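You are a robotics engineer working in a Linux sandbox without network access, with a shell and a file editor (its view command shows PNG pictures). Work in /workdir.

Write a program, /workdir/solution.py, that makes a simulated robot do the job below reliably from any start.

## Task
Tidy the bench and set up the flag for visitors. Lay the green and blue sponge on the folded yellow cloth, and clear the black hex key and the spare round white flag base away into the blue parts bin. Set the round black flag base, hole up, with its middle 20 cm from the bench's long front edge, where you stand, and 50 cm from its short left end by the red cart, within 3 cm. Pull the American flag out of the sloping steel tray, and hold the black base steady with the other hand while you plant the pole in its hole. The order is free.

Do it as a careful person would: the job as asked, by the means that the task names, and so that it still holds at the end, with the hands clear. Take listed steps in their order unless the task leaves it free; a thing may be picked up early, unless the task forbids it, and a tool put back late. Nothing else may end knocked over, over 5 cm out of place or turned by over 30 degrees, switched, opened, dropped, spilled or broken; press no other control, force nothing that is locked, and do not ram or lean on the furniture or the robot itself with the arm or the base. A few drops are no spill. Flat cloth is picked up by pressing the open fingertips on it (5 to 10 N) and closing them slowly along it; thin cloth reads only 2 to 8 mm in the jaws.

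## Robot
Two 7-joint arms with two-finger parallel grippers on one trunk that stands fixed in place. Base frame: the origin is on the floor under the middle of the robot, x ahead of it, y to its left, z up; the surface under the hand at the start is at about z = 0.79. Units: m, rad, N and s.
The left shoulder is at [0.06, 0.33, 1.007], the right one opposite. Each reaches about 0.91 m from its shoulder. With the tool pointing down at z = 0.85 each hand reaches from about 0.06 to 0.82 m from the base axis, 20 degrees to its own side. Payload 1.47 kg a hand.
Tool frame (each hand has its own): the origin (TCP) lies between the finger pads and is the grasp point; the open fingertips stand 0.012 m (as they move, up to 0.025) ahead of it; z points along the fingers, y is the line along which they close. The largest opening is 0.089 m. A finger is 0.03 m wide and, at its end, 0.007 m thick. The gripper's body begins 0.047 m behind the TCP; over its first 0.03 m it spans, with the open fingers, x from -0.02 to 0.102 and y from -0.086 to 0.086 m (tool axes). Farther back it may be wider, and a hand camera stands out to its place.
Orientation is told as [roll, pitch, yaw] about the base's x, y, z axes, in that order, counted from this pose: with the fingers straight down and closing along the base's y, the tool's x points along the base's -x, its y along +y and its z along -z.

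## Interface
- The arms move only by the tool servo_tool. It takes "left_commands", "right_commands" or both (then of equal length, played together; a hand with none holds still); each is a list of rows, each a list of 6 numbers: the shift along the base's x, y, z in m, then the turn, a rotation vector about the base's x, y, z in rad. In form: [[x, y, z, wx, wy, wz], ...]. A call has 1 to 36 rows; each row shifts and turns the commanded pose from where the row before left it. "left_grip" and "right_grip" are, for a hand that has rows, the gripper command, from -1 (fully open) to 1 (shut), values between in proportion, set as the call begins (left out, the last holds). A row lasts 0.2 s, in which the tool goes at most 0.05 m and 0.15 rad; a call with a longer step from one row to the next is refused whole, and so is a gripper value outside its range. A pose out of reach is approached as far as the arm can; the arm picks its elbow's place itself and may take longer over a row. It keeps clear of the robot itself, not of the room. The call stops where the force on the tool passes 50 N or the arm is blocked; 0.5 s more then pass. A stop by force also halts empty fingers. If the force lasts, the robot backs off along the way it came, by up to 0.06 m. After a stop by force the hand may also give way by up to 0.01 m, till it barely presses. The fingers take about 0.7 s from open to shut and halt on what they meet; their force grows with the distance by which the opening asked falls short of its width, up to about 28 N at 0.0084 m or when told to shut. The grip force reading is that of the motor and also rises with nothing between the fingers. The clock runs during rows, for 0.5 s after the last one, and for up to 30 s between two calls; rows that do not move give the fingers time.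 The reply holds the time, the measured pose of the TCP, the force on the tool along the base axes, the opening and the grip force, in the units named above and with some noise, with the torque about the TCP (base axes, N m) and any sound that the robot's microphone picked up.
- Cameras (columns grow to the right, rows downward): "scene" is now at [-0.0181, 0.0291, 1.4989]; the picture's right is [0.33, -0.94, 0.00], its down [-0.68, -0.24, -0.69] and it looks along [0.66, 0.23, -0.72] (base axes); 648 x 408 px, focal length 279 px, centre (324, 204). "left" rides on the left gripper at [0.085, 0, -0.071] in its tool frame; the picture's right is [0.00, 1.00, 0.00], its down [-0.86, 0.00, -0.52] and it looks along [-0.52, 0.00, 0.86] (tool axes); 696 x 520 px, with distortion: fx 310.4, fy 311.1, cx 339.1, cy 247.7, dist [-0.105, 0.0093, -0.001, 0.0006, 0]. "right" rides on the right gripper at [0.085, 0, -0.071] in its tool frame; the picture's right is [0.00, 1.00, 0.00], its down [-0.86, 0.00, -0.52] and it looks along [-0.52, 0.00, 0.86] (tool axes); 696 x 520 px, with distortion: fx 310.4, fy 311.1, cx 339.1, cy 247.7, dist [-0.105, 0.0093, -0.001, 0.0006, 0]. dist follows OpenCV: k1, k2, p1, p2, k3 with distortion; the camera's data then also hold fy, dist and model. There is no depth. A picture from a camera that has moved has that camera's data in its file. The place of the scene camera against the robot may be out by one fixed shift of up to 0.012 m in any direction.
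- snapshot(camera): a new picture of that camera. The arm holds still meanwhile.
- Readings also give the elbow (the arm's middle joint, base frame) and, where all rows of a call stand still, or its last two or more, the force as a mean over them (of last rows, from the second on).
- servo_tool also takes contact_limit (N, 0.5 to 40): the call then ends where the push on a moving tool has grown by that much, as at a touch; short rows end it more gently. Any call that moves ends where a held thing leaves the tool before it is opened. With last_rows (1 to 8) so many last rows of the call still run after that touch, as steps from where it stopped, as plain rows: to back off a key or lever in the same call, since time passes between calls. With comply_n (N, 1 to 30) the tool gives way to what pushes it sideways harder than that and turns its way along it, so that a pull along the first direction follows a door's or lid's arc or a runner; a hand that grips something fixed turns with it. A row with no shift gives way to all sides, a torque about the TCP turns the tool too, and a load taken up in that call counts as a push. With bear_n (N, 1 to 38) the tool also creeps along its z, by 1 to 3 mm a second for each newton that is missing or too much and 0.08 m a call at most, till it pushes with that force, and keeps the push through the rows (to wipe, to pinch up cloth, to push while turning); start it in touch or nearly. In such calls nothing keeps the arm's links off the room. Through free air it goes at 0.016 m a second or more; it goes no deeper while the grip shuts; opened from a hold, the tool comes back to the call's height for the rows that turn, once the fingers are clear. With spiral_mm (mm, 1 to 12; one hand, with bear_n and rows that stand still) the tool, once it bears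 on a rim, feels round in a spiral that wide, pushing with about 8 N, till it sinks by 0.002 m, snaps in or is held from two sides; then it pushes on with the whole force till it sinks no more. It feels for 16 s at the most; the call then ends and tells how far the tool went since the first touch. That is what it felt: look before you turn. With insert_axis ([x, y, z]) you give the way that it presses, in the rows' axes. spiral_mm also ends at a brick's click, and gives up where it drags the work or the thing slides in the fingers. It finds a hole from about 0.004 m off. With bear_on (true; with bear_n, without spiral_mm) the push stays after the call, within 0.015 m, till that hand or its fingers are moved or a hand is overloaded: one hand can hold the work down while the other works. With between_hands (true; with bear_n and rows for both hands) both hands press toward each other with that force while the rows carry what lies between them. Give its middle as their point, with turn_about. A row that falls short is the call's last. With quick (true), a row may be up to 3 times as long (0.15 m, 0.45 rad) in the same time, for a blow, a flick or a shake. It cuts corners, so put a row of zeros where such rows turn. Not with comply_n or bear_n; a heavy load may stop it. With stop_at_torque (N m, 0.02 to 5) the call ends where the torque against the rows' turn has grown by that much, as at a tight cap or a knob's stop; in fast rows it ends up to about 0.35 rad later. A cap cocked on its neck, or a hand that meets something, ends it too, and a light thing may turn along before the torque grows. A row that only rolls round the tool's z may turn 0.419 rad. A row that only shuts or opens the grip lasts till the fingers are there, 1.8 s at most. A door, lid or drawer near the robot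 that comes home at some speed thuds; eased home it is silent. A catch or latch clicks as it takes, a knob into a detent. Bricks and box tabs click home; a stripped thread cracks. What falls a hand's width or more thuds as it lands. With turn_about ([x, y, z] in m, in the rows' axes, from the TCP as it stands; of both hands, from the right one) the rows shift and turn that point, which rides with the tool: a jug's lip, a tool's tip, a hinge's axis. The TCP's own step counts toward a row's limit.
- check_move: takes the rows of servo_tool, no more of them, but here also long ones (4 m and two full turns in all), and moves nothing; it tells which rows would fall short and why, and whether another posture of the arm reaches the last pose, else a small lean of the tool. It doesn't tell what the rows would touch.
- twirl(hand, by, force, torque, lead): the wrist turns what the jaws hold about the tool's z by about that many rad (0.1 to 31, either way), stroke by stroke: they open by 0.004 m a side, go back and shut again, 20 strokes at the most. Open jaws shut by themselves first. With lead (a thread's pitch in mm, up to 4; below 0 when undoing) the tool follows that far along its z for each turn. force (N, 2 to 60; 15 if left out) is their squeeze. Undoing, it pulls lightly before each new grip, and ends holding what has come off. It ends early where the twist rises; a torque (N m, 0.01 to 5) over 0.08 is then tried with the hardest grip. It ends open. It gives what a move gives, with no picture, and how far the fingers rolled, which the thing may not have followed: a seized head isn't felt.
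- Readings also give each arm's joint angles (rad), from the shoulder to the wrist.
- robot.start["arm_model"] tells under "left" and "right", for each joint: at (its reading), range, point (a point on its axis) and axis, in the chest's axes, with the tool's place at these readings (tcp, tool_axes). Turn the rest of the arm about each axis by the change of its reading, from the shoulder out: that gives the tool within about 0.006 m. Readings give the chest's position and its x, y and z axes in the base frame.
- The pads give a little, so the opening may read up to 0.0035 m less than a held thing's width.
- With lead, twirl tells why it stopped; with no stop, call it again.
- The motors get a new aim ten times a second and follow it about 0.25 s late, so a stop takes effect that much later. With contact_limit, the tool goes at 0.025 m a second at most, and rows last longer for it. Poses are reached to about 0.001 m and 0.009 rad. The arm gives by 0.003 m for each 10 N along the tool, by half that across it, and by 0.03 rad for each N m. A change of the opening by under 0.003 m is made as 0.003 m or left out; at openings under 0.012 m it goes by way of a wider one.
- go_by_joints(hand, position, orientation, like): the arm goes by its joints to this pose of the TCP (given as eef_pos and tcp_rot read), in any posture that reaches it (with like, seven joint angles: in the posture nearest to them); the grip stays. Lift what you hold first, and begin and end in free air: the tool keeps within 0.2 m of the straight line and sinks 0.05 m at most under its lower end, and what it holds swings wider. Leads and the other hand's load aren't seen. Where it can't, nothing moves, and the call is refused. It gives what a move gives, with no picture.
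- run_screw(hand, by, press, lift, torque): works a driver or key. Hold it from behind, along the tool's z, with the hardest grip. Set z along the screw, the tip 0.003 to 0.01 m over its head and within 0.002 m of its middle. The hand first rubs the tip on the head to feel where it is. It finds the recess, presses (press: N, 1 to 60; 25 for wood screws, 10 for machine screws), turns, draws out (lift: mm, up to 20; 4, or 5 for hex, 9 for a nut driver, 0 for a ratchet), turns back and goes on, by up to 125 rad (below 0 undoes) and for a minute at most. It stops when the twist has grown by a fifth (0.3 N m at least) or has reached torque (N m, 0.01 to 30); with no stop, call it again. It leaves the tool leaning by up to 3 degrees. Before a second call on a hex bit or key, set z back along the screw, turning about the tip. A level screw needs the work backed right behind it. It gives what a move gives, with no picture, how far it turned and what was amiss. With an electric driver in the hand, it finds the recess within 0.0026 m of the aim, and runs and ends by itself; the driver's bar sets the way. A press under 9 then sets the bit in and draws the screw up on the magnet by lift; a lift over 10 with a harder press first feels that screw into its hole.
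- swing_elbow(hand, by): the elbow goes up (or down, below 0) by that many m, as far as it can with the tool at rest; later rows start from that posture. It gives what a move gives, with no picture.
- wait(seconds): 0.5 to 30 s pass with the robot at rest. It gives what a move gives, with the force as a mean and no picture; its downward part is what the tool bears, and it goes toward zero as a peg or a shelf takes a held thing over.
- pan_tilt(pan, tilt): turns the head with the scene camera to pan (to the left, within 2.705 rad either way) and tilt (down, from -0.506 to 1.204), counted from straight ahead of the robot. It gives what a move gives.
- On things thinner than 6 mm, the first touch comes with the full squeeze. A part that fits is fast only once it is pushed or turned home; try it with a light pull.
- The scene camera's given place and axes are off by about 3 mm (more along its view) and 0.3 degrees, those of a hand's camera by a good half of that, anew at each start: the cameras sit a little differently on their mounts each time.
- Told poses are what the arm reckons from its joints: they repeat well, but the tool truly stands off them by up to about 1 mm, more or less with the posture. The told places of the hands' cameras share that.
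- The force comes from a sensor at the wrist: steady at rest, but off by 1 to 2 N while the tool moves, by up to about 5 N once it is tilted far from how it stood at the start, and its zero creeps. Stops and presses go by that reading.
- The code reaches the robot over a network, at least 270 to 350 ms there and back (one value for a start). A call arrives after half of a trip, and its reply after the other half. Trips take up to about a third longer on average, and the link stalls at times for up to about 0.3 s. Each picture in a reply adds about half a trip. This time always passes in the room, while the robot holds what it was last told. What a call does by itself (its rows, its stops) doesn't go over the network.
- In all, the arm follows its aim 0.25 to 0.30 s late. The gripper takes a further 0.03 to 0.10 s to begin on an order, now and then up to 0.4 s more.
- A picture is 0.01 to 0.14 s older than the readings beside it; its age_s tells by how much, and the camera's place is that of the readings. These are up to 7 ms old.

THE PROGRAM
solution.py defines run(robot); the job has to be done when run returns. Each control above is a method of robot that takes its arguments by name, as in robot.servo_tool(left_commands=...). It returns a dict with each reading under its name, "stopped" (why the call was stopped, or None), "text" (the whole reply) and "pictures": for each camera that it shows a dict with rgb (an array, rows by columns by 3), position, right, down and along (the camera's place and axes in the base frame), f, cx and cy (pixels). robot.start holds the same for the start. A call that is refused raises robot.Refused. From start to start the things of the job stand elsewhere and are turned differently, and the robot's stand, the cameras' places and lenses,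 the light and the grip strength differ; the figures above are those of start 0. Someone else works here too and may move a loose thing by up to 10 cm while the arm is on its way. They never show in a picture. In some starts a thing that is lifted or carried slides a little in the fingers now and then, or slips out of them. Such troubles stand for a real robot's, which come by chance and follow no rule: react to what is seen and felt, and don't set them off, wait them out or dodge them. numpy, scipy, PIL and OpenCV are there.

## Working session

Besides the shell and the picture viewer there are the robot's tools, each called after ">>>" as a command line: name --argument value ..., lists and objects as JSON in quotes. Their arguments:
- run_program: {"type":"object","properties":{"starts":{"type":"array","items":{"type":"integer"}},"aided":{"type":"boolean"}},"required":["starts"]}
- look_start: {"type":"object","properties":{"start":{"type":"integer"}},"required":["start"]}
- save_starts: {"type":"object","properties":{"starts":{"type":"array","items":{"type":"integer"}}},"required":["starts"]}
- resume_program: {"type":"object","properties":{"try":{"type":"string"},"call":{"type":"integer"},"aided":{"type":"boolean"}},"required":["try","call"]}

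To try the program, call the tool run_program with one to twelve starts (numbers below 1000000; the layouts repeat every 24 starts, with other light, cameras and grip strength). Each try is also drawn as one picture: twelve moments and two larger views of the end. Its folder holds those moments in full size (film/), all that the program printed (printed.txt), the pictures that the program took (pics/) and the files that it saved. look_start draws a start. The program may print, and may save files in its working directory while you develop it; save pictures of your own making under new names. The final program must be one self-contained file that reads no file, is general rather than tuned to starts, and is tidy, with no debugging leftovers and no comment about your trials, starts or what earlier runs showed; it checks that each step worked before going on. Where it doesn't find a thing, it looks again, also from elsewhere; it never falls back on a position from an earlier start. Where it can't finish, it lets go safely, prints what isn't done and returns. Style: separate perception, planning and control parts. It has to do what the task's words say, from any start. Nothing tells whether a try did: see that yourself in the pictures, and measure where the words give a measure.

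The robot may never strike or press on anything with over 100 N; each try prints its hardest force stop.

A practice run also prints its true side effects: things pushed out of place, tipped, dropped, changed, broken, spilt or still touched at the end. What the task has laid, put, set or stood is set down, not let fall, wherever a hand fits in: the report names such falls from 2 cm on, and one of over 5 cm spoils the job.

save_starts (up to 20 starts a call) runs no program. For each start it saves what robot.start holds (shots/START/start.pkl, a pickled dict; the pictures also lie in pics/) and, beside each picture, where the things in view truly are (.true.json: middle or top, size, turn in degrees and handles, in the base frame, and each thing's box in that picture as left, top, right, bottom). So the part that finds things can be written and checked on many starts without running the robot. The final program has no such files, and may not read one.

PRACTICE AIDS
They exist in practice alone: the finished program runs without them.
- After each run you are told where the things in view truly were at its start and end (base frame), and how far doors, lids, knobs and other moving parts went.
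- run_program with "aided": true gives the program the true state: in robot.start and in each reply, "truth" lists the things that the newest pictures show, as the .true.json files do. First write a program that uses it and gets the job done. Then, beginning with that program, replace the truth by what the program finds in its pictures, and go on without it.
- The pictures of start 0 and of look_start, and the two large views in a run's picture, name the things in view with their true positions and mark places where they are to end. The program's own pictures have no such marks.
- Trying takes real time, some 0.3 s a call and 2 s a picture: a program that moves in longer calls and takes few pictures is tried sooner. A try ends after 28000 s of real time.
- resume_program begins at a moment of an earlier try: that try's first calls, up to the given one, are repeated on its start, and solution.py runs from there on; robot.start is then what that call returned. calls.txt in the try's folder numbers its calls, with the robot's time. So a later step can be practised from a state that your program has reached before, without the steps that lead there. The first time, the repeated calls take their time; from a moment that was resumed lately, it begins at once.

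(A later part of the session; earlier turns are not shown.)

>>> run_program --starts '[336,337,338,339,340,341,342,343,344,345,346,347]' --aided true

```text
start 336: the program ran to its end; ended at 365 s after 149 calls; force stops 0; side effects: none; picture: runs/071_start336/film.png
truly, at the start (base frame, m): sponge middle [0.713, 0.174, 0.806]; folded cleaning cloth middle [0.478, 0.298, 0.8], turned -106.0 degrees; flag desk stand middle [0.668, 0.011, 0.806], turned 26.0 degrees; demo bench top [0.69, -0.16, 0.79], turned -90.0 degrees; small american flag middle [0.778, 0.282, 1.081], turned 124.0 degrees; black stand's hole top [0.668, 0.011, 0.797], turned 26.0 degrees; flag desk stand middle [0.651, 0.325, 0.806], turned -115.0 degrees; parts bin middle [0.361, 0.103, 0.822], turned -3.0 degrees; hex key middle [0.622, 0.125, 0.792], turned 82.0 degrees; nut middle [0.382, 0.082, 0.798], turned 87.0 degrees; bolt middle [0.346, 0.104, 0.803], turned 87.0 degrees
truly, at the end (base frame, m): sponge middle [0.48, 0.294, 0.826]; folded cleaning cloth middle [0.478, 0.298, 0.8], turned -106.0 degrees; flag desk stand middle [0.517, 0.029, 0.806], turned -23.0 degrees; demo bench top [0.69, -0.16, 0.79], turned -90.0 degrees; small american flag middle [0.522, 0.029, 0.937], turned 49.0 degrees; black stand's hole top [0.517, 0.029, 0.797], turned -23.0 degrees; flag desk stand middle [0.366, 0.101, 0.821], turned -153.0 degrees; parts bin middle [0.361, 0.103, 0.822], turned -3.0 degrees; hex key middle [0.348, 0.099, 0.796], turned 87.0 degrees
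truly, parts that move: kitchen scale tare button slides from 0 (shut) to 2 (open) mm: -0 at the start, -0 to -0 on the way, -0 at the end
The bench is tidy and the flag stands.

start 337: the program ran to its end; ended at 381 s after 161 calls; force stops 0; side effects: none; picture: runs/071_start337/film.png
truly, at the start (base frame, m): sponge middle [0.764, 0.03, 0.806]; folded cleaning cloth middle [0.442, 0.288, 0.8], turned 21.0 degrees; flag desk stand middle [0.644, -0.125, 0.806], turned 175.0 degrees; demo bench top [0.69, -0.26, 0.79], turned -90.0 degrees; small american flag middle [0.778, 0.182, 1.081], turned 124.0 degrees; black stand's hole top [0.644, -0.125, 0.797], turned 175.0 degrees; flag desk stand middle [0.661, 0.286, 0.806], turned -117.0 degrees; parts bin middle [0.378, -0.139, 0.822], turned 100.0 degrees; hex key middle [0.502, 0.089, 0.792], turned 34.0 degrees; bolt middle [0.381, -0.154, 0.803], turned -170.0 degrees
truly, at the end (base frame, m): sponge middle [0.446, 0.285, 0.826]; folded cleaning cloth middle [0.442, 0.288, 0.8], turned 21.0 degrees; flag desk stand middle [0.517, -0.077, 0.806], turned -164.0 degrees; demo bench top [0.69, -0.26, 0.79], turned -90.0 degrees; small american flag middle [0.521, -0.074, 0.937], turned 79.0 degrees; black stand's hole top [0.517, -0.077, 0.797], turned -164.0 degrees; flag desk stand middle [0.382, -0.138, 0.822], turned 176.0 degrees; parts bin middle [0.378, -0.139, 0.822], turned 100.0 degrees
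truly, parts that move: kitchen scale tare button slides from 0 (shut) to 2 (open) mm: -0 at the start, -0 to -0 on the way, -0 at the end
The bench is tidy and the flag stands.

start 338: the program ran to its end; ended at 347 s after 153 calls; force stops 0; side effects: none; picture: runs/071_start338/film.png
truly, at the start (base frame, m): sponge middle [0.746, 0.301, 0.806]; folded cleaning cloth middle [0.396, 0.611, 0.8], turned -44.0 degrees; flag desk stand middle [0.514, 0.139, 0.806], turned 177.0 degrees; demo bench top [0.59, 0.04, 0.79], turned -90.0 degrees; small american flag middle [0.678, 0.482, 1.081], turned 124.0 degrees; black stand's hole top [0.514, 0.139, 0.797], turned 177.0 degrees; flag desk stand middle [0.542, 0.59, 0.806], turned 16.0 degrees; parts bin middle [0.298, 0.402, 0.822], turned 107.0 degrees; hex key middle [0.539, 0.44, 0.792], turned 49.0 degrees; flag cloth middle [0.697, 0.541, 1.105], its own corners [[0.675, 0.489, 1.092], [0.707, 0.579, 1.024], [0.779, 0.546, 1.088], [0.676, 0.514, 1.189]], 35% lying open
truly, at the end (base frame, m): sponge middle [0.396, 0.605, 0.826]; folded cleaning cloth middle [0.396, 0.611, 0.8], turned -44.0 degrees; flag desk stand middle [0.417, 0.225, 0.806], turned 158.0 degrees; demo bench top [0.59, 0.04, 0.79], turned -90.0 degrees; small american flag middle [0.423, 0.228, 0.937], turned 79.0 degrees; black stand's hole top [0.417, 0.225, 0.797], turned 158.0 degrees; flag desk stand middle [0.316, 0.413, 0.824], turned -39.0 degrees; parts bin middle [0.298, 0.402, 0.822], turned 107.0 degrees; hex key middle [0.301, 0.392, 0.796], turned -163.0 degrees; small checkered flag middle [0.534, -0.577, 0.937], turned 90.0 degrees; flag cloth middle [0.576, -0.558, 0.968], its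 own corners [[0.535, -0.573, 0.949], [0.609, -0.535, 0.889], [0.616, -0.623, 0.94], [0.538, -0.57, 1.05]], 37% lying open; washer middle [0.268, 0.416, 0.795], turned -163.0 degrees; bolt middle [0.303, 0.386, 0.803], turned -162.0 degrees; flag cloth middle [0.468, 0.241, 0.968], its own corners [[0.425, 0.232, 0.949], [0.508, 0.26, 0.891], [0.505, 0.172, 0.941], [0.429, 0.234, 1.05]], 39% lying open; flag desk stand middle [0.53, -0.58, 0.806], turned -90.0 degrees
truly, parts that move: kitchen scale tare button slides from 0 (shut) to 2 (open) mm: -0 at the start, -0 to -0 on the way, -0 at the end
The bench is tidy and the flag stands.

start 339: the program ran to its end; ended at 356 s after 150 calls; force stops 0; side effects: none; picture: runs/071_start339/film.png
truly, at the start (base frame, m): sponge middle [0.727, 0.075, 0.806]; folded cleaning cloth middle [0.376, 0.312, 0.8], turned 99.0 degrees; flag desk stand middle [0.659, -0.134, 0.806], turned -98.0 degrees; demo bench top [0.69, -0.26, 0.79], turned -90.0 degrees; small american flag middle [0.778, 0.182, 1.081], turned 124.0 degrees; black stand's hole top [0.659, -0.134, 0.797], turned -98.0 degrees; flag desk stand middle [0.634, 0.204, 0.806], turned 108.0 degrees; parts bin middle [0.381, -0.134, 0.822], turned -100.0 degrees; hex key middle [0.446, 0.13, 0.792], turned 1.0 degrees; bolt middle [0.384, -0.119, 0.803], turned -10.0 degrees; nut middle [0.357, -0.152, 0.798], turned -10.0 degrees; washer middle [0.402, -0.16, 0.795], turned -10.0 degrees
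truly, at the end (base frame, m): sponge middle [0.371, 0.318, 0.826]; folded cleaning cloth middle [0.377, 0.311, 0.8], turned 98.0 degrees; flag desk stand middle [0.518, -0.07, 0.806], turned -52.0 degrees; demo bench top [0.69, -0.26, 0.79], turned -90.0 degrees; small american flag middle [0.519, -0.065, 0.937], turned 88.0 degrees; black stand's hole top [0.518, -0.07, 0.797], turned -52.0 degrees; flag desk stand middle [0.375, -0.134, 0.822], turned 64.0 degrees; parts bin middle [0.381, -0.134, 0.822], turned -100.0 degrees; hex key middle [0.375, -0.116, 0.796], turned -10.0 degrees
truly, parts that move: kitchen scale tare button slides from 0 (shut) to 2 (open) mm: -0 at the start, -0 to -0 on the way, -0 at the end
The bench is tidy and the flag stands.

start 340: the program ran to its end; ended at 332 s after 152 calls; force stops 0; side effects: none; picture: runs/071_start340/film.png
truly, at the start (base frame, m): sponge middle [0.759, 0.254, 0.806]; folded cleaning cloth middle [0.435, 0.469, 0.8], turned 15.0 degrees; flag desk stand middle [0.668, 0.124, 0.806], turned 108.0 degrees; demo bench top [0.74, -0.01, 0.79], turned -90.0 degrees; small american flag middle [0.828, 0.432, 1.081], turned 124.0 degrees; black stand's hole top [0.668, 0.124, 0.797], turned 108.0 degrees; flag desk stand middle [0.659, 0.533, 0.806], turned -128.0 degrees; parts bin middle [0.433, 0.309, 0.822], turned 91.0 degrees; hex key middle [0.628, 0.398, 0.792], turned 97.0 degrees
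truly, at the end (base frame, m): sponge middle [0.432, 0.472, 0.826]; folded cleaning cloth middle [0.435, 0.469, 0.8], turned 15.0 degrees; flag desk stand middle [0.566, 0.171, 0.806], turned 78.0 degrees; demo bench top [0.74, -0.01, 0.79], turned -90.0 degrees; small american flag middle [0.571, 0.172, 0.937], turned 86.0 degrees; black stand's hole top [0.566, 0.171, 0.797], turned 78.0 degrees; flag desk stand middle [0.437, 0.311, 0.821], turned 154.0 degrees; parts bin middle [0.433, 0.309, 0.822], turned 91.0 degrees; hex key middle [0.438, 0.323, 0.796], turned 1.0 degrees; small checkered flag middle [0.684, -0.627, 0.937], turned 90.0 degrees; flag cloth middle [0.726, -0.608, 0.968], its own corners [[0.685, -0.623, 0.949], [0.759, -0.585, 0.889], [0.766, -0.673, 0.94], [0.688, -0.62, 1.05]], 37% lying open; washer middle [0.408, 0.33, 0.795], turned -179.0 degrees
truly, parts that move: kitchen scale tare button slides from 0 (shut) to 2 (open) mm: -0 at the start, -0 to -0 on the way, -0 at the end
The bench is tidy and the flag stands.

start 341: the program ran to its end; ended at 416 s after 180 calls; force stops 0; side effects: none; picture: runs/071_start341/film.png
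truly, at the start (base frame, m): sponge middle [0.801, 0.194, 0.806]; folded cleaning cloth middle [0.32, 0.571, 0.8], turned -135.0 degrees; flag desk stand middle [0.615, 0.18, 0.806], turned -90.0 degrees; demo bench top [0.64, -0.01, 0.79], turned -90.0 degrees; small american flag middle [0.728, 0.432, 1.081], turned 124.0 degrees; black stand's hole top [0.615, 0.18, 0.797], turned -90.0 degrees; flag desk stand middle [0.585, 0.483, 0.806], turned 170.0 degrees; parts bin middle [0.338, 0.239, 0.822], turned 159.0 degrees; hex key middle [0.475, 0.512, 0.792], turned -124.0 degrees; small checkered flag middle [0.584, -0.627, 0.937], turned 90.0 degrees; flag cloth middle [0.626, -0.608, 0.968], its own corners [[0.585, -0.623, 0.949], [0.659, -0.585, 0.889], [0.666, -0.673, 0.94], [0.588, -0.62, 1.05]], 37% lying open
truly, at the end (base frame, m): sponge middle [0.318, 0.57, 0.826]; folded cleaning cloth middle [0.32, 0.571, 0.8], turned -135.0 degrees; flag desk stand middle [0.465, 0.18, 0.806], turned -106.0 degrees; demo bench top [0.64, -0.01, 0.79], turned -90.0 degrees; small american flag middle [0.471, 0.183, 0.937], turned 104.0 degrees; black stand's hole top [0.465, 0.18, 0.797], turned -106.0 degrees; flag desk stand middle [0.336, 0.244, 0.821], turned 110.0 degrees; parts bin middle [0.338, 0.239, 0.822], turned 159.0 degrees; hex key middle [0.352, 0.233, 0.796], turned -112.0 degrees; small checkered flag middle [0.584, -0.627, 0.937], turned 90.0 degrees; flag cloth middle [0.626, -0.608, 0.968], its own corners [[0.585, -0.623, 0.949], [0.659, -0.585, 0.889], [0.666, -0.673, 0.94], [0.588, -0.62, 1.05]], 37% lying open; flag cloth middle [0.505, 0.215, 0.968], its own corners [[0.47, 0.187, 0.949], [0.529, 0.25, 0.89], [0.571, 0.172, 0.942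], [0.475, 0.19, 1.05]], 39% lying open; flag desk stand middle [0.58, -0.63, 0.806], turned -90.0 degrees
truly, parts that move: kitchen scale tare button slides from 0 (shut) to 2 (open) mm: -0 at the start, -0 to -0 on the way, -0 at the end
With the white base: the left hand lost what it held.
The bench is tidy and the flag stands.

start 342: the program ran to its end; ended at 431 s after 181 calls; force stops 0; side effects: none; picture: runs/071_start342/film.png
truly, at the start (base frame, m): sponge middle [0.605, 0.168, 0.806]; folded cleaning cloth middle [0.459, 0.422, 0.8], turned -150.0 degrees; flag desk stand middle [0.636, 0.053, 0.806], turned 107.0 degrees; demo bench top [0.69, -0.16, 0.79], turned -90.0 degrees; small american flag middle [0.778, 0.282, 1.081], turned 124.0 degrees; black stand's hole top [0.636, 0.053, 0.797], turned 107.0 degrees; flag desk stand middle [0.664, 0.318, 0.806], turned -55.0 degrees; parts bin middle [0.374, 0.156, 0.822], turned 143.0 degrees; hex key middle [0.512, 0.24, 0.792], turned -91.0 degrees; washer middle [0.341, 0.149, 0.795], turned -127.0 degrees; bolt middle [0.386, 0.147, 0.803], turned -127.0 degrees
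truly, at the end (base frame, m): sponge middle [0.459, 0.42, 0.826]; folded cleaning cloth middle [0.459, 0.422, 0.8], turned -150.0 degrees; flag desk stand middle [0.517, 0.032, 0.806], turned 77.0 degrees; demo bench top [0.69, -0.16, 0.79], turned -90.0 degrees; small american flag middle [0.522, 0.035, 0.937], turned 104.0 degrees; black stand's hole top [0.517, 0.032, 0.797], turned 77.0 degrees; flag desk stand middle [0.373, 0.161, 0.821], turned -55.0 degrees; parts bin middle [0.374, 0.156, 0.822], turned 143.0 degrees; hex key middle [0.382, 0.148, 0.796], turned -129.0 degrees
truly, parts that move: button slides from 0 (shut) to 2 (open) mm: -0 at the start, -0 to -0 on the way, -0 at the end; kitchen scale tare button slides from 0 (shut) to 2 (open) mm: -0 at the start, -0 to -0 on the way, -0 at the end
With the hex key: the left hand lost what it held.
With the black base: the left hand lost what it held.
The bench is tidy and the flag stands.

start 343: the program ran to its end; ended at 413 s after 180 calls; force stops 0; side effects: none; picture: runs/071_start343/film.png
truly, at the start (base frame, m): sponge middle [0.519, -0.001, 0.806]; folded cleaning cloth middle [0.401, 0.459, 0.8], turned 130.0 degrees; flag desk stand middle [0.693, -0.032, 0.806], turned -90.0 degrees; demo bench top [0.69, -0.16, 0.79], turned -90.0 degrees; small american flag middle [0.778, 0.282, 1.081], turned 124.0 degrees; black stand's hole top [0.693, -0.032, 0.797], turned -90.0 degrees; flag desk stand middle [0.682, 0.376, 0.806], turned 116.0 degrees; parts bin middle [0.368, 0.019, 0.822], turned 11.0 degrees; hex key middle [0.403, 0.304, 0.792], turned 95.0 degrees; bolt middle [0.353, 0.016, 0.803], turned 101.0 degrees; nut middle [0.394, 0.004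, 0.798], turned 101.0 degrees; washer middle [0.385, 0.048, 0.795], turned 101.0 degrees
truly, at the end (base frame, m): sponge middle [0.396, 0.454, 0.826]; folded cleaning cloth middle [0.401, 0.459, 0.8], turned 130.0 degrees; flag desk stand middle [0.519, 0.028, 0.806], turned -114.0 degrees; demo bench top [0.69, -0.16, 0.79], turned -90.0 degrees; small american flag middle [0.525, 0.03, 0.937], turned 44.0 degrees; black stand's hole top [0.519, 0.028, 0.797], turned -114.0 degrees; flag desk stand middle [0.367, 0.012, 0.822], turned -6.0 degrees; parts bin middle [0.368, 0.019, 0.822], turned 11.0 degrees; hex key middle [0.35, 0.008, 0.796], turned 101.0 degrees; flag cloth middle [0.676, -0.758, 0.968], its own corners [[0.635, -0.773, 0.949], [0.709, -0.735, 0.889], [0.716, -0.823, 0.94], [0.638, -0.77, 1.05]], 37% lying open
truly, parts that move: kitchen scale tare button slides from 0 (shut) to 2 (open) mm: -0 at the start, -0 to -0 on the way, -0 at the end
With the flag: the pole has shifted in the hand.
The bench is tidy and the flag stands.

start 344: the program ran to its end; ended at 448 s after 190 calls; force stops 0; side effects: none; picture: runs/071_start344/film.png
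truly, at the start (base frame, m): sponge middle [0.772, -0.124, 0.806]; folded cleaning cloth middle [0.381, 0.254, 0.8], turned 37.0 degrees; flag desk stand middle [0.64, -0.162, 0.806], turned -66.0 degrees; demo bench top [0.69, -0.26, 0.79], turned -90.0 degrees; small american flag middle [0.778, 0.182, 1.081], turned 124.0 degrees; black stand's hole top [0.64, -0.162, 0.797], turned -66.0 degrees; flag desk stand middle [0.639, 0.269, 0.806], turned 9.0 degrees; parts bin middle [0.376, -0.089, 0.822], turned 8.0 degrees; hex key middle [0.718, 0.137, 0.792], turned 162.0 degrees; bolt middle [0.361, -0.091, 0.803], turned 98.0 degrees; nut middle [0.401, -0.106, 0.798], turned 98.0 degrees; washer middle [0.394, -0.061, 0.795], turned 98.0 degrees
truly, at the end (base frame, m): sponge middle [0.378, 0.255, 0.826]; folded cleaning cloth middle [0.381, 0.254, 0.8], turned 37.0 degrees; flag desk stand middle [0.515, -0.071, 0.806], turned -75.0 degrees; demo bench top [0.69, -0.26, 0.79], turned -90.0 degrees; small american flag middle [0.52, -0.074, 0.937], turned 85.0 degrees; black stand's hole top [0.515, -0.071, 0.797], turned -75.0 degrees; flag desk stand middle [0.379, -0.092, 0.822], turned -65.0 degrees; parts bin middle [0.376, -0.089, 0.822], turned 8.0 degrees
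truly, parts that move: kitchen scale tare button slides from 0 (shut) to 2 (open) mm: -0 at the start, -0 to -0 on the way, -0 at the end; button slides from 0 (shut) to 2 (open) mm: -0 at the start, -0 to -0 on the way, -0 at the end; turntable plate turns from 0 (shut) to 360 (open) degrees: 0 at the start, 0 to 0 on the way, 0 at the end
With the flag: the left hand lost what it held.
The bench is tidy and the flag stands.

start 345: the program ran to its end; ended at 390 s after 163 calls; force stops 0; side effects: none; picture: runs/071_start345/film.png
truly, at the start (base frame, m): sponge middle [0.783, 0.025, 0.806]; folded cleaning cloth middle [0.533, 0.395, 0.8], turned -147.0 degrees; flag desk stand middle [0.613, -0.084, 0.806], turned -86.0 degrees; demo bench top [0.64, -0.21, 0.79], turned -90.0 degrees; small american flag middle [0.728, 0.232, 1.081], turned 124.0 degrees; black stand's hole top [0.613, -0.084, 0.797], turned -86.0 degrees; flag desk stand middle [0.58, 0.252, 0.806], turned -90.0 degrees; parts bin middle [0.354, -0.173, 0.822], turned -63.0 degrees; hex key middle [0.37, 0.24, 0.792], turned 73.0 degrees
truly, at the end (base frame, m): sponge middle [0.517, 0.411, 0.826]; folded cleaning cloth middle [0.526, 0.402, 0.8], turned -148.0 degrees; flag desk stand middle [0.461, -0.02, 0.806], turned -77.0 degrees; demo bench top [0.64, -0.21, 0.79], turned -90.0 degrees; small american flag middle [0.464, -0.015, 0.937], turned 89.0 degrees; black stand's hole top [0.461, -0.02, 0.797], turned -77.0 degrees; flag desk stand middle [0.357, -0.178, 0.821], turned 147.0 degrees; parts bin middle [0.354, -0.173, 0.822], turned -63.0 degrees; hex key middle [0.344, -0.162, 0.796], turned 28.0 degrees
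truly, parts that move: kitchen scale tare button slides from 0 (shut) to 2 (open) mm: -0 at the start, -0 to -0 on the way, -0 at the end; button slides from 0 (shut) to 2 (open) mm: -0 at the start, -0 to -0 on the way, -0 at the end
The bench is tidy and the flag stands.

start 346: the program ran to its end; ended at 361 s after 150 calls; force stops 0; side effects: none; picture: runs/071_start346/film.png
truly, at the start (base frame, m): sponge middle [0.811, 0.125, 0.806]; folded cleaning cloth middle [0.52, 0.355, 0.8], turned -28.0 degrees; flag desk stand middle [0.747, -0.161, 0.806], turned -82.0 degrees; demo bench top [0.79, -0.26, 0.79], turned -90.0 degrees; small american flag middle [0.878, 0.182, 1.081], turned 124.0 degrees; black stand's hole top [0.747, -0.161, 0.797], turned -82.0 degrees; flag desk stand middle [0.784, 0.282, 0.806], turned 85.0 degrees; parts bin middle [0.505, -0.05, 0.822], turned -4.0 degrees; hex key middle [0.637, 0.077, 0.792], turned -90.0 degrees
truly, at the end (base frame, m): sponge middle [0.515, 0.356, 0.826]; folded cleaning cloth middle [0.52, 0.355, 0.8], turned -28.0 degrees; flag desk stand middle [0.617, -0.073, 0.806], turned 22.0 degrees; demo bench top [0.79, -0.26, 0.79], turned -90.0 degrees; small american flag middle [0.619, -0.068, 0.937], turned 109.0 degrees; black stand's hole top [0.617, -0.073, 0.797], turned 22.0 degrees; flag desk stand middle [0.512, -0.051, 0.82], turned 68.0 degrees; parts bin middle [0.505, -0.05, 0.822], turned -4.0 degrees; hex key middle [0.523, -0.058, 0.796], turned -94.0 degrees
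truly, parts that move: kitchen scale tare button slides from 0 (shut) to 2 (open) mm: -0 at the start, -0 to -0 on the way, -0 at the end
The bench is tidy and the flag stands.

start 347: the program ran to its end; ended at 376 s after 154 calls; force stops 0; side effects: none; picture: runs/071_start347/film.png
truly, at the start (base frame, m): sponge middle [0.572, -0.157, 0.806]; folded cleaning cloth middle [0.4, 0.344, 0.8], turned 58.0 degrees; flag desk stand middle [0.562, 0.082, 0.806], turned 74.0 degrees; demo bench top [0.64, -0.21, 0.79], turned -90.0 degrees; small american flag middle [0.728, 0.232, 1.081], turned 124.0 degrees; black stand's hole top [0.562, 0.082, 0.797], turned 74.0 degrees; flag desk stand middle [0.607, 0.329, 0.806], turned 49.0 degrees; parts bin middle [0.318, -0.091, 0.822], turned 37.0 degrees; hex key middle [0.662, 0.03, 0.792], turned -61.0 degrees; nut middle [0.348, -0.094, 0.798], turned 127.0 degrees; bolt middle [0.306, -0.1, 0.803], turned 127.0 degrees; washer middle [0.321, -0.058, 0.795], turned 127.0 degrees; flag cloth middle [0.747, 0.291, 1.105], its own corners [[0.725, 0.239, 1.092], [0.757, 0.329, 1.024], [0.829, 0.296, 1.088], [0.726, 0.264, 1.189]], 35% lying open
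truly, at the end (base frame, m): sponge middle [0.397, 0.339, 0.826]; folded cleaning cloth middle [0.4, 0.344, 0.8], turned 58.0 degrees; flag desk stand middle [0.472, -0.031, 0.806], turned 18.0 degrees; demo bench top [0.64, -0.21, 0.79], turned -90.0 degrees; small american flag middle [0.476, -0.028, 0.937], turned 88.0 degrees; black stand's hole top [0.472, -0.031, 0.797], turned 18.0 degrees; flag desk stand middle [0.324, -0.096, 0.822], turned -68.0 degrees; parts bin middle [0.318, -0.091, 0.822], turned 37.0 degrees; hex key middle [0.334, -0.087, 0.796], turned -53.0 degrees
truly, parts that move: kitchen scale tare button slides from 0 (shut) to 2 (open) mm: -0 at the start, -0 to -0 on the way, -0 at the end; button slides from 0 (shut) to 2 (open) mm: -0 at the start, -0 to -0 on the way, -0 at the end
The bench is tidy and the flag stands.
```

```bash
cd /workdir && python3 dev/sum.py 71 | cut -c1-900
```

```text
===== 336
[  2]sponge/l 0.71; [ 11]sponge low/l 0.2; dn 0.007; [ 23]key/l 0.05; [ 33]key low/l 2.85; dn -0.0064; [ 45]ERR key -1.1 -10.7; [ 45]black/l 0.3; [ 51]rate black 0.4140641; [ 53]black low/l 0.19; dn 0.0001; [ 63]white/l 0.05; [ 70]rate white 0.7; [ 72]white low/l 0.96; dn 0.0092; [ 89]pole/l 0.88; [ 96]steady/r 0.26; [ 96]plant/l 1.66; [ 96]refused; taps 3 depth 24; 
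  !![148] PRINT The bench is tidy and the flag stands.

===== 337
[  2]sponge/l 0.81; [ 12]sponge low/l 0.3; dn 0.0069; [ 26]key/l 0.03; [ 32]rate key 0.575497055; [ 36]key low/l 2.85; dn -0.0064; [ 48]black/r 0.0; [ 56]rate black 0.7116266; [ 58]black low/r 0.1; dn 0.0004; [ 67]white/l 0.31; [ 76]white low/l 1.06; dn 0.0116; [ 95]pole/l 0.81; [102]steady/r 0.18; [102]plant/l 2.03; taps 6 depth 24; 
  !![161] PRINT The bench is tidy and the flag stands.

===== 338
[  0]ERR cloth -1. -7.4; [  3]sponge/l 0.96; [ 12]sponge low/l 0.26; dn 0.0053; [ 26]key/l 0.07; [ 36]key low/l 3.05; dn -0.0065; [ 50]black/l 0.0; [ 58]black low/l 0.09; dn 0.0001; [ 67]white/l 0.3; [ 76]white low/l 1.1; dn 0.009; [ 93]pole/l 0.69; [100]steady/r 0.58; [100]plant/l 1.4; taps 3 depth 24; 
  !![153] PRINT The bench is tidy and the flag stands.

===== 339
[  2]sponge/l 3.55; [ 11]sponge low/l 0.33; dn 0.008; [ 25]key/l 0.02; [ 35]key low/l 2.87; dn -0.006; [ 47]no key; [ 47]black/r 0.0; [ 55]rate black 0.5643335; [ 58]black low/r 0.12; dn 0.0001; [ 68]white/l 0.3; [ 75]rate white 0.5727451; [ 77]white low/l 1.02; dn 0.009; [ 95]pole/l 0.74; [102]steady/r 0.26; [102]plant/l 2.16; taps 3 depth 24; 
  !![150] PRINT The bench is tidy and the flag stands.

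===== 340
[  3]sponge/l 0.81; [ 12]sponge low/l 0.27; dn 0.0063; [ 26]key/l 0.06; [ 36]key low/l 3.03; dn -0.0056; [ 48]ERR key 35.2 -0.1; [ 48]black/l 0.0; [ 56]black low/l 0.12; dn 0.0009; [ 65]white/l 0.0; [ 72]rate white 0.6842105; [ 74]white low/l 0.98; dn 0.0065; [ 92]pole/l 0.88; [ 99]steady/r 0.22; [ 99]plant/l 1.36; taps 4 depth 24; 
  !![152] PRINT The bench is tidy and the flag stands.

===== 341
[  0]no scale; [  0]no key; [  5]no scale; [  5]no key; [  8]no scale; [  8]sponge/l 0.57; [ 17]sponge low/l 0.36; dn 0.004; [ 34]key/l 0.02; [ 44]key low/l 2.84; dn -0.0056; [ 57]black/l 0.0; [ 65]black low/l 0.12; dn -0.0001; [ 75]white/l 0.01; [ 84]white low/l 1.04; 
  !![ 86]    servo l  p [0.4853 0.STOP stopped in row 10 (left hand): the held thing left the tool; the commanded pose is now the measured one
; 
  !![ 88] PRINT With the white base: the left hand lost what it held.
; [ 91]white/l 0.0; [ 99]white low/l 0.94; dn 0.0087; [115]pole/l 1.24; [122]steady/r 0.2; [122]plant/l 1.85; taps 5 depth 24; 
  !![180] PRINT The bench is tidy and the flag stands.

===== 342
[  2]sponge/l 0.03; [ 10]sponge low/l 0.15; dn 0.0037; [ 22]key/l 0.26; [ 32]key low/l 2.85; 
  !![ 33]    servo l  p [0.4984 0.STOP stopped in row 8 (left hand): the held thing left the tool; the commanded pose is now the measured one
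; 
  !![ 35] PRINT With the hex key: the left hand lost what it held.
; [ 38]key/l 0.05; [ 48]key low/l 2.69; dn -0.0061; [ 59]black/l 0.0; [ 65]rate black 0.7210396; [ 67]black low/l 0.2; 
  !![ 69]    servo l {'left_grip':STOP stopped in row 1 (left hand): the held thing left the tool; the commanded pose is now the measured one
; 
  !![ 70] PRINT With the black base: the left hand lost what it held.
; [ 73]no black; [ 76]black/l 0.0; [ 84]rate black 0.5590832; [ 86]black low/l 0.21; dn -0.0001; [ 94]white/l 0.31; [101]rate white 0.5500812; [103]white low/l 1.0; dn 0.011; [120]pole/l 0.87; [127]steady/r 0.19; [127]plant/l 1.42; [131]no black; [131]rate black 0.6767501; taps 5 depth 24; 
  !![181] PRINT The bench is tidy and the flag stands.

===== 343
[  3]sponge/l 0.4; [ 12]sponge low/l 0.16; dn 0.0039; [ 27]key/l 0.05; [ 33]rate key 0.061957758; [ 35]no key; [ 37]key/l 0.07; [ 47]key low/l 3.0; dn -0.0071; [ 58]no key; [ 58]black/l 0.36; [ 67]black low/l 0.21; dn 0.0007; [ 77]white/l 0.42; [ 84]rate white 0.7422357; [ 86]white low/l 1.12; dn 0.0086; [105]pole/l 0.88; [112]steady/r 0.39; [112]plant/l 1.66; [112]refused; [112]refused; 
  !![123] PRINT With the flag: the pole has shifted in the hand.
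; [123]steady/r 0.39; [123]plant/l 1.24; taps 3 depth 24; [174]ERR bin -3.5 -7.5; [176]rate white 0.7153146; 
  !![178] PRINT The bench is tidy and the flag stands.

===== 344
[  0]no key; [  4]no key; [  7]sponge/r 0.94; [ 17]sponge low/r 0.22; dn 0.0054; [ 33]key/l 1.63; [ 45]key low/l 4.02; dn -0.0071; [ 59]no key; [ 59]black/r 0.0; [ 67]rate black 0.6613672; [ 69]black low/r 0.08; dn 0.0; [ 79]white/l 0.29; [ 88]white low/l 0.98; dn 0.0116; [107]pole/l 0.81; [114]steady/r 0.18; [114]plant/l 2.05; 
  !![115]    go_by l  p [ 0.4827 -STOP stopped (left hand): the held thing left the tool; the commanded pose is now the measured one ['heard: thud']
; 
  !![117] PRINT With the flag: the left hand lost what it held.
; [124]pole/l 1.52; [134]steady/r 0.18; [134]plant/l 3.92; [139]no black; [139]rate black 0.7207729; taps 5 depth 24; 
  !![190] PRINT The bench is tidy and the flag stands.

===== 345
[  2]sponge/l 2.59; [ 11]sponge low/l 0.32; dn 0.0105; [ 25]key/l 0.06; [ 37]key low/l 3.06; dn -0.005; [ 51]ERR key -9. -7.6; [ 51]black/r 0.0; [ 60]rate black 0.6233585; [ 62]black low/r 0.1; dn 0.0001; [ 72]white/l 0.29; [ 80]rate white 0.5850812; [ 82]white low/l 0.97; dn 0.0091; [ 97]no white; [103]pole/l 0.74; [110]steady/r 0.33; [110]plant/l 1.68; [115]no black; [115]rate black 0.4752416; taps 4 depth 24; 
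  !![163] PRINT The bench is tidy and the flag stands.

===== 346
[  2]sponge/l 1.59; [ 11]sponge low/l 0.27; dn 0.0068; [ 24]key/l 0.06; [ 34]key low/l 2.97; dn -0.0069; [ 45]black/r 0.31; [ 55]black low/r 0.27; dn 0.0; [ 65]white/l 0.41; [ 74]white low/l 1.02; dn 0.0033; [ 92]pole/l 0.83; [ 99]steady/r 0.18; [ 99]plant/l 3.51; taps 3 depth 24; 
  !![150] PRINT The bench is tidy and the flag stands.

===== 347
[  2]sponge/l 2.27; [ 11]sponge low/l 0.26; dn 0.0064; [ 27]key/r 0.46; [ 39]key low/r 3.11; dn -0.0067; [ 52]black/l 0.0; [ 62]black low/l 0.2; dn 0.0005; [ 71]white/l 0.4; [ 80]white low/l 1.35; dn 0.0087; [ 99]pole/l 0.77; [106]steady/r 0.19; [106]plant/l 1.33; taps 3 depth 24; 
  !![154] PRINT The bench is tidy and the flag stands.
```

View /workdir/runs/071_start345/film.png

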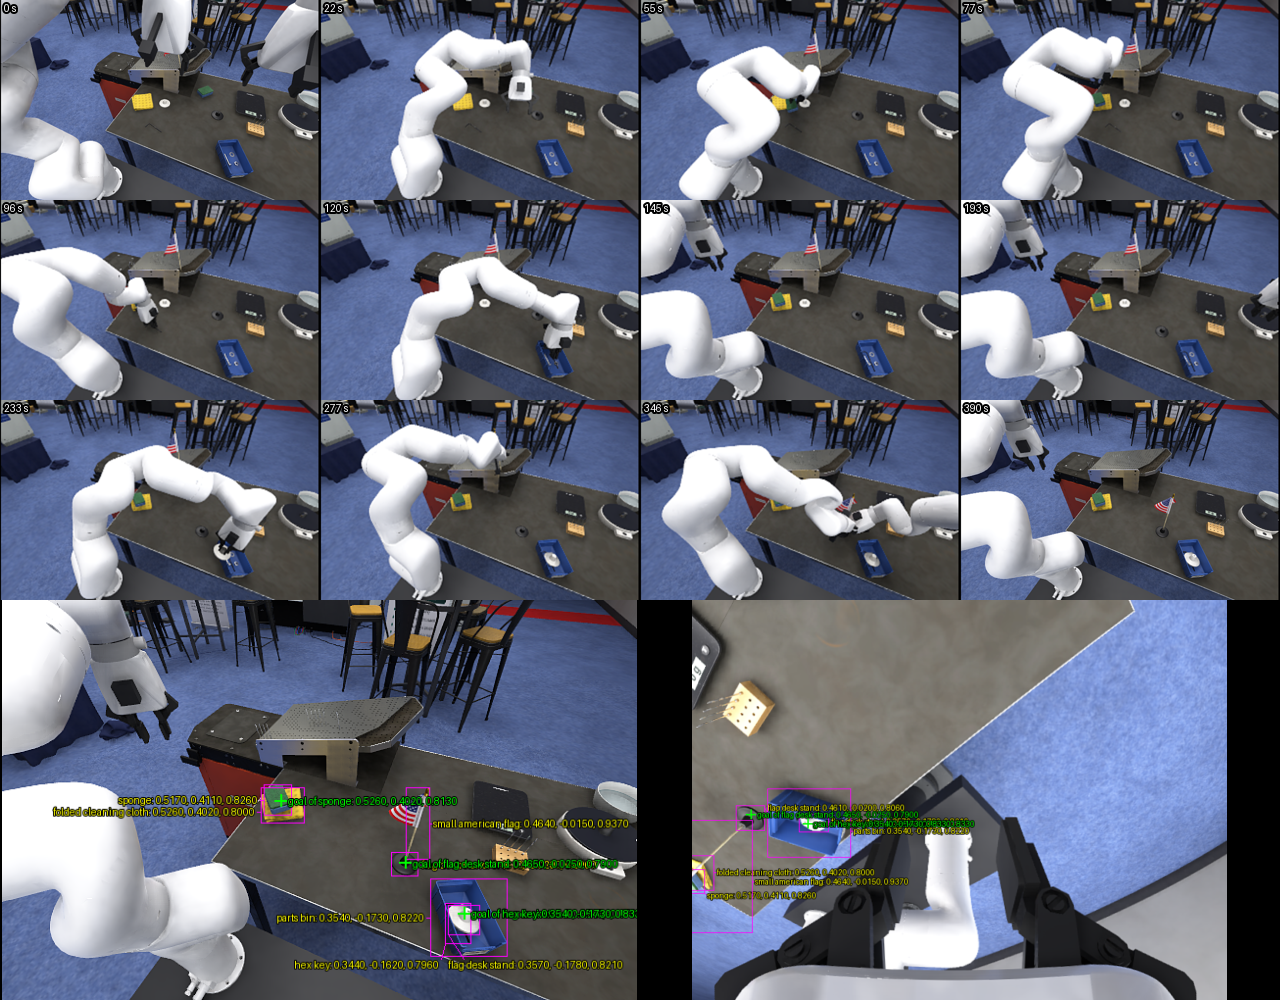

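```bash
cd /workdir && sed -n 1,60p runs/071_start345/log.txt | cut -c1-220
```

```text
[  0] bench [0.2558 0.4911 0.79  ] 0.25 goal [ 0.463 -0.017  0.79 ]
[  0] seen bin [ 0.3547 -0.1714  0.79  ] yaw 208 q 0.95 None err [0.7 1.6] tyaw -63.0 tilt 0
[  0] seen cloth [0.5294 0.3984 0.79  ] yaw 33 q 0.96 None err [-3.6  3.4] tyaw -147.0 tilt 0
[  0] seen block [ 0.5777 -0.2801  0.79  ] yaw -1 q 0.60 None 
[  0] seen scale [ 0.7716 -0.2607  0.79  ] yaw 1 q 0.90 None 
[  0] seen sponge [0.7842 0.0294 0.79  ] yaw 138 q 0.97 (0.089, 0.06, 0.032) err [1.2 4.4] tyaw None tilt None
[  0] seen white [0.58   0.2566 0.79  ] yaw 0 q 1.00 None err [0.  4.6] tyaw -90.0 tilt 0
[  0] seen black [ 0.6108 -0.0787  0.79  ] yaw 0 q 0.98 None err [-2.2  5.3] tyaw -86.0 tilt 0
[  0] seen key [0.3795 0.2393 0.79  ] yaw 74 q 1.00 1 err [-5.   4.8] tyaw 73.0 tilt 0
[  1]    go_by l  p [0.3295 0.5698 1.1566] w 0.0888 gf 0.1 F [ 0.  -0.4  0.1] t 9.5 cpu 6  
[  2]    go_by r  p [ 0.3293 -0.5701  1.1565] w 0.0888 gf 0.1 F [-0.4  0.1  0. ] t 13.2 cpu 6  
[  2] PLAN sponge left  cost 2.59 [0.7818 0.0244 0.8267] z [ 0.39  0.07 -0.92] x [ 0.72 -0.64  0.26] back [-0.0557 -0.0095  0.11  ] q [ 0.86  0.83 -0.58  1.16  0.21  0.92 -0.28]
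[  3]    servo l {'left_grip': -0.89} p [0.3296 0.5698 1.1566] w 0.084 gf 0.1 F [-0.1  0.   0.3] t 16.5 cpu 7  
[  4]    go_by l  p [0.4231 0.0317 0.995 ] w 0.084 gf 0.1 F [ 0.2 -0.5 -0.3] t 22.2 cpu 11  
[  5]    go_by l  p [0.7255 0.0145 0.9359] w 0.084 gf 0.0 F [-0.1  0.3 -0.1] t 24.6 cpu 11  
[  6]    snap left
[  6] seen sponge [0.7816 0.0211 0.79  ] yaw 140 q 0.92 (0.089, 0.06, 0.032) err [-1.4 -3.9] tyaw None tilt None
[  7]    servo l  p [0.7245 0.0071 0.9377] w 0.084 gf 0.0 F [0.1 0.5 0. ] t 26.4 cpu 11  
[  8]    servo l {'contact_limit': 4} p [0.7786 0.0166 0.8251] w 0.084 gf 0.1 F [-0.1  0.4 -0.1] t 33.7 cpu 11  
[  9]    snap left
[  9] rate sponge 0.9354527938342967
[ 10]    servo l {'left_grip': 0.26} p [0.7793 0.0157 0.8291] w 0.0352 gf 9.3 F [-1.   0.4  4.5] t 36.8 cpu 11  
[ 11]    servo l  p [0.7729 0.0146 0.8376] w 0.0336 gf 4.3 F [ 0.1 -0.3  0.9] t 38.5 cpu 11  
[ 11] route [3 3 3 3 3 3 3 3 3 3 3 3 3 3 3 3 3 3 3 3 3 3 3 5 5 5 5 5 5 5]
[ 11] route ends at [ 1.21  0.48 -1.26  2.17  0.05  0.81  0.68]
[ 11] PLAN sponge low left  cost 0.32 [0.5342 0.3952 0.8471] z [-0.01  0.4  -0.92] x [0.74 0.62 0.26] back [0.   0.   0.12] q [ 0.01  0.04  0.03  2.03 -0.46  1.14  0.99]
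[ 12]    servo l  p [0.7203 0.0706 0.8589] w 0.0328 gf 2.0 F [-0.1  0.2 -0.1] t 43.1 cpu 12  
[ 13]    servo l  p [0.642  0.1102 0.8598] w 0.0328 gf 2.3 F [-0.6  0.4 -0.2] t 46.0 cpu 12  
[ 14]    servo l  p [0.5779 0.1562 0.8587] w 0.0328 gf 2.3 F [-0.3  0.5 -0.1] t 48.9 cpu 12  
[ 15]    servo l  p [0.5241 0.2126 0.8589] w 0.0328 gf 2.6 F [-0.7  0.1 -0.3] t 51.8 cpu 12  
[ 16]    servo l  p [0.5114 0.2915 0.8741] w 0.0328 gf 2.5 F [-0.3  0.3 -0.1] t 54.9 cpu 12  
[ 17]    servo l  p [0.5341 0.3947 0.8738] w 0.0328 gf 2.6 F [-0.2 -0.1 -0.3] t 57.8 cpu 12  
[ 17] arrived at [ 1.22  0.5  -1.28  2.17  0.09  0.82  0.65]
[ 18]    snap left
[ 18] rate cloth 0.8189964157706093
[ 19]    servo l  p [0.5337 0.395  0.8737] w 0.0328 gf 2.6 F [-0.3  0.1 -0.2] t 59.7 cpu 12  
[ 20]    servo l {'contact_limit': 4} p [0.5348 0.3958 0.8725] w 0.0328 gf 2.5 F [-0.3  0.2 -0.4] t 60.7 cpu 12  
[ 21]    servo l {'contact_limit': 2.5} p [0.5353 0.3953 0.8576] w 0.0328 gf 2.5 F [ 0.2 -0.3  1.6] t 64.2 cpu 12 STOP stopped in row 13 (left hand): the force on the tool changed by as much as was asked; the commanded p
[ 21] set down at 0.0105
[ 22]    servo l {'left_grip': -0.71} p [0.5349 0.3958 0.8574] w 0.076 gf 0.0 F [-0.1  0.3 -0.3] t 66.3 cpu 13  
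[ 23]    servo l  p [0.5351 0.3955 0.8872] w 0.076 gf 0.1 F [-0.2  0.3 -0.7] t 68.0 cpu 13  
[ 24]    servo l  p [0.534  0.3958 0.9667] w 0.076 gf 0.1 F [ 0.   0.  -0.3] t 69.5 cpu 13  
[ 25]    snap left
[ 25] rate cloth 0.9002577319587629
[ 25] seen sponge [0.5173 0.4091 0.808 ] yaw 45 q 0.94 (0.089, 0.06, 0.032) err [ 0.3 -1.9] tyaw None tilt None
[ 25] PLAN key left  cost 0.06 [0.382  0.2479 0.8197] z [-0.11 -0.36 -0.93] x [ 0.26  0.89 -0.37] back [0.   0.   0.11] q [ 0.16 -0.36 -0.13  2.53  0.37  1.1   1.13]
[ 26]    servo l {'left_grip': 0.42} p [0.534  0.3959 0.9667] w 0.0264 gf 0.1 F [ 0.   0.  -0.3] t 76.7 cpu 17  
[ 27]    go_by l  p [0.4648 0.3338 0.9034] w 0.0264 gf 0.1 F [ 0.  -0.1  0. ] t 78.7 cpu 17  
[ 28]    go_by l  p [0.4111 0.2712 0.9706] w 0.0264 gf 0.0 F [0.1 0.1 0.3] t 80.3 cpu 17  
[ 29]    go_by l  p [0.3824 0.2482 0.93  ] w 0.0264 gf 0.0 F [0.2 0.  0.5] t 81.7 cpu 17  
[ 30]    snap left
[ 30] seen key [0.3845 0.2363 0.79  ] yaw 74 q 1.00 1 err [-0.   1.8] tyaw 73.0 tilt 0
[ 31]    servo l  p [0.3866 0.2449 0.9297] w 0.0264 gf 0.0 F [ 0.2 -0.2  0.2] t 83.6 cpu 18  
[ 32]    servo l {'contact_limit': 4} p [0.3868 0.2445 0.8244] w 0.0264 gf 0.2 F [0.4 0.  0.4] t 89.9 cpu 18  
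[ 33]    snap left
[ 33] rate key 0.9210428237915039
[ 34]    servo l {'contact_limit': 3} p [0.3867 0.2446 0.8187] w 0.026 gf 0.1 F [0.3 0.1 0.8] t 92.8 cpu 18 STOP stopped in row 7 (left hand): the force on the tool changed by as much as was asked; the commanded pose now
[ 35]    servo l  p [0.3868 0.2446 0.8187] w 0.026 gf 0.0 F [-0.8  0.   3.1] t 93.9 cpu 18  
[ 36]    servo l {'left_grip': 1.0} p [0.3867 0.2444 0.8184] w 0.0064 gf 26.9 F [0.9 0.1 2.3] t 96.0 cpu 18  
[ 37]    servo l  p [0.3866 0.2449 0.83  ] w 0.0064 gf 27.3 F [0.3 0.1 0.1] t 97.8 cpu 18  
```

```bash
cd /workdir && grep -nE "^\[ *(6[5-9]|7[0-7])\]" runs/071_start342/log.txt | cut -c1-260; echo; grep -nE "^\[ *(8[0-9]|9[0-2])\]" runs/071_start341/log.txt | cut -c1-260
```

```text
107:[ 65]    snap left
108:[ 65] rate black 0.721039681207566
109:[ 66]    servo l {'left_grip': 1.0} p [0.6372 0.0543 0.8277] w 0.0256 gf 27.4 F [-0.1 -0.1  0.7] t 170.2 cpu 25  
110:[ 67]    servo l  p [0.637  0.0547 0.8392] w 0.0256 gf 28.7 F [-0.4 -0.2 -0.6] t 171.9 cpu 25  
111:[ 67] route [3 3 3 3 3 3 3 3 3]
112:[ 67] route ends at [ 0.47  0.37  0.13  1.89 -0.06  0.88 -0.25]
113:[ 67] PLAN black low left  cost 0.2 [0.5136 0.0305 0.8277] z [ 0.  0. -1.] x [ 0.64 -0.77  0.  ] back [0.   0.   0.12] q [ 0.04  0.31  0.61  1.77 -0.2   1.13 -0.16]
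114:[ 68]    servo l  p [0.5675 0.041  0.8579] w 0.0239 gf 1.0 F [-0.3 -0.1  0. ] t 175.6 cpu 26  
115:[ 69]    servo l {'left_grip': 1.0} p [0.568  0.0411 0.8581] w 0.0 gf 19.9 F [-0.1 -0.2  0.2] t 176.3 cpu 26 STOP stopped in row 1 (left hand): the held thing left the tool; the commanded pose is now the measured one 
116:[ 70]    servo l {'left_grip': 0.33} p [0.568  0.0411 0.8581] w 0.03 gf 0.2 F [-0.2 -0.3  0.4] t 178.4 cpu 26  
117:[ 70] PRINT With the black base: the left hand lost what it held.
118:[ 71]    servo l {'contact_limit': 6} p [0.5678 0.0407 0.9305] w 0.03 gf 0.0 F [-0.4 -0.3  0.1] t 182.4 cpu 26  
119:[ 72]    go_by l  p [0.5742 0.0372 1.0569] w 0.03 gf 0.1 F [-0.2 -0.3  0.2] t 184.9 cpu 26  
120:[ 73]    snap left
121:[ 73] seen black None
122:[ 74]    go_by l  p [0.3309 0.5693 1.1568] w 0.03 gf 0.0 F [-0.3 -0.3  0. ] t 189.7 cpu 27  
123:[ 75]    go_by r  p [ 0.7173 -0.1473  0.9703] w 0.0887 gf 0.0 F [ 0.   0.3 -0.2] t 192.0 cpu 27  
124:[ 76]    snap right
125:[ 76] seen black [0.5695 0.0402 0.79  ] yaw 0 q 0.88 None err [-1.5  0.2] tyaw 96.0 tilt 0
126:[ 76] PLAN black left  cost 0.0 [0.5695 0.0402 0.827 ] z [ 0.  0. -1.] x [ 0.87 -0.5   0.  ] back [0.   0.   0.11] q [ 0.52  0.41 -0.    1.58 -0.    1.15 -0.01]
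127:[ 77]    go_by r  p [ 0.3297 -0.57    1.1569] w 0.0887 gf 0.0 F [-0.3  0.6  0.1] t 197.5 cpu 30  

126:[ 80]    servo l  p [0.5859 0.4853 0.9386] w 0.0499 gf 0.1 F [ 0.  -0.3  0. ] t 194.6 cpu 27  
127:[ 81]    servo l {'contact_limit': 4} p [0.5854 0.4853 0.8253] w 0.0499 gf 0.1 F [0.1 0.2 0.2] t 201.2 cpu 27  
128:[ 82]    snap left
129:[ 82] rate white 0.9
130:[ 83]    servo l {'left_grip': 1.0} p [0.5856 0.4855 0.8258] w 0.0261 gf 27.5 F [0.  0.4 0.7] t 203.8 cpu 27  
131:[ 84]    servo l  p [0.5857 0.4852 0.8384] w 0.0261 gf 27.2 F [ 0.1  0.  -1. ] t 205.6 cpu 27  
132:[ 84] route [3 3 3 3 3 3 3 3 3 3 3 3 3 3 5 6 7 9 9 9 9 9 9]
133:[ 84] route ends at [ 0.06 -0.58  0.22  2.71  0.15  1.01 -0.21]
134:[ 84] PLAN white low left  cost 1.04 [0.341  0.2452 0.8378] z [ 0. -0. -1.] x [ 0.93 -0.36  0.  ] back [0.   0.   0.12] q [ 0.29 -0.62 -0.    2.62  0.    1.14 -0.08]
135:[ 85]    servo l  p [0.5328 0.4328 0.8558] w 0.0261 gf 28.0 F [ 0.2  0.2 -0.5] t 209.5 cpu 28  
136:[ 86]    servo l  p [0.4853 0.3858 0.8559] w 0.0 gf 22.6 F [ 0.3 -0.2  0.6] t 212.0 cpu 28 STOP stopped in row 10 (left hand): the held thing left the tool; the commanded pose is now the measured one 
137:[ 87]    servo l {'left_grip': 1.0} p [0.4856 0.3862 0.8554] w 0.0 gf 22.9 F [-0.1  0.1 -0.2] t 213.7 cpu 28  
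138:[ 88]    servo l {'left_grip': 0.33} p [0.4856 0.3862 0.8554] w 0.0299 gf 0.0 F [-0.2  0.  -0.1] t 215.6 cpu 28  
139:[ 88] PRINT With the white base: the left hand lost what it held.
140:[ 89]    servo l {'contact_limit': 6} p [0.4848 0.3859 0.9305] w 0.0299 gf 0.0 F [-0.1  0.   0.1] t 219.5 cpu 28  
141:[ 90]    go_by l  p [0.4935 0.3865 1.0593] w 0.0299 gf 0.0 F [-0.1 -0.2 -0.2] t 221.3 cpu 29  
142:[ 91]    snap left
143:[ 91] rate bin 0.9420480737569971
144:[ 91] seen white [0.5011 0.3998 0.79  ] yaw 0 q 1.00 None err [ 2.1 -0.2] tyaw 147.0 tilt 0
145:[ 91] PLAN white left  cost 0.0 [0.5011 0.3998 0.827 ] z [ 0.  0. -1.] x [0.97 0.26 0.  ] back [0.   0.   0.11] q [-0.16 -0.04 -0.    2.18 -0.    1.01  0.1 ]
146:[ 92]    servo l {'left_grip': -0.12} p [0.4933 0.3862 1.0584] w 0.0499 gf 0.0 F [ 0.2  0.2 -0.3] t 230.9 cpu 36  
```

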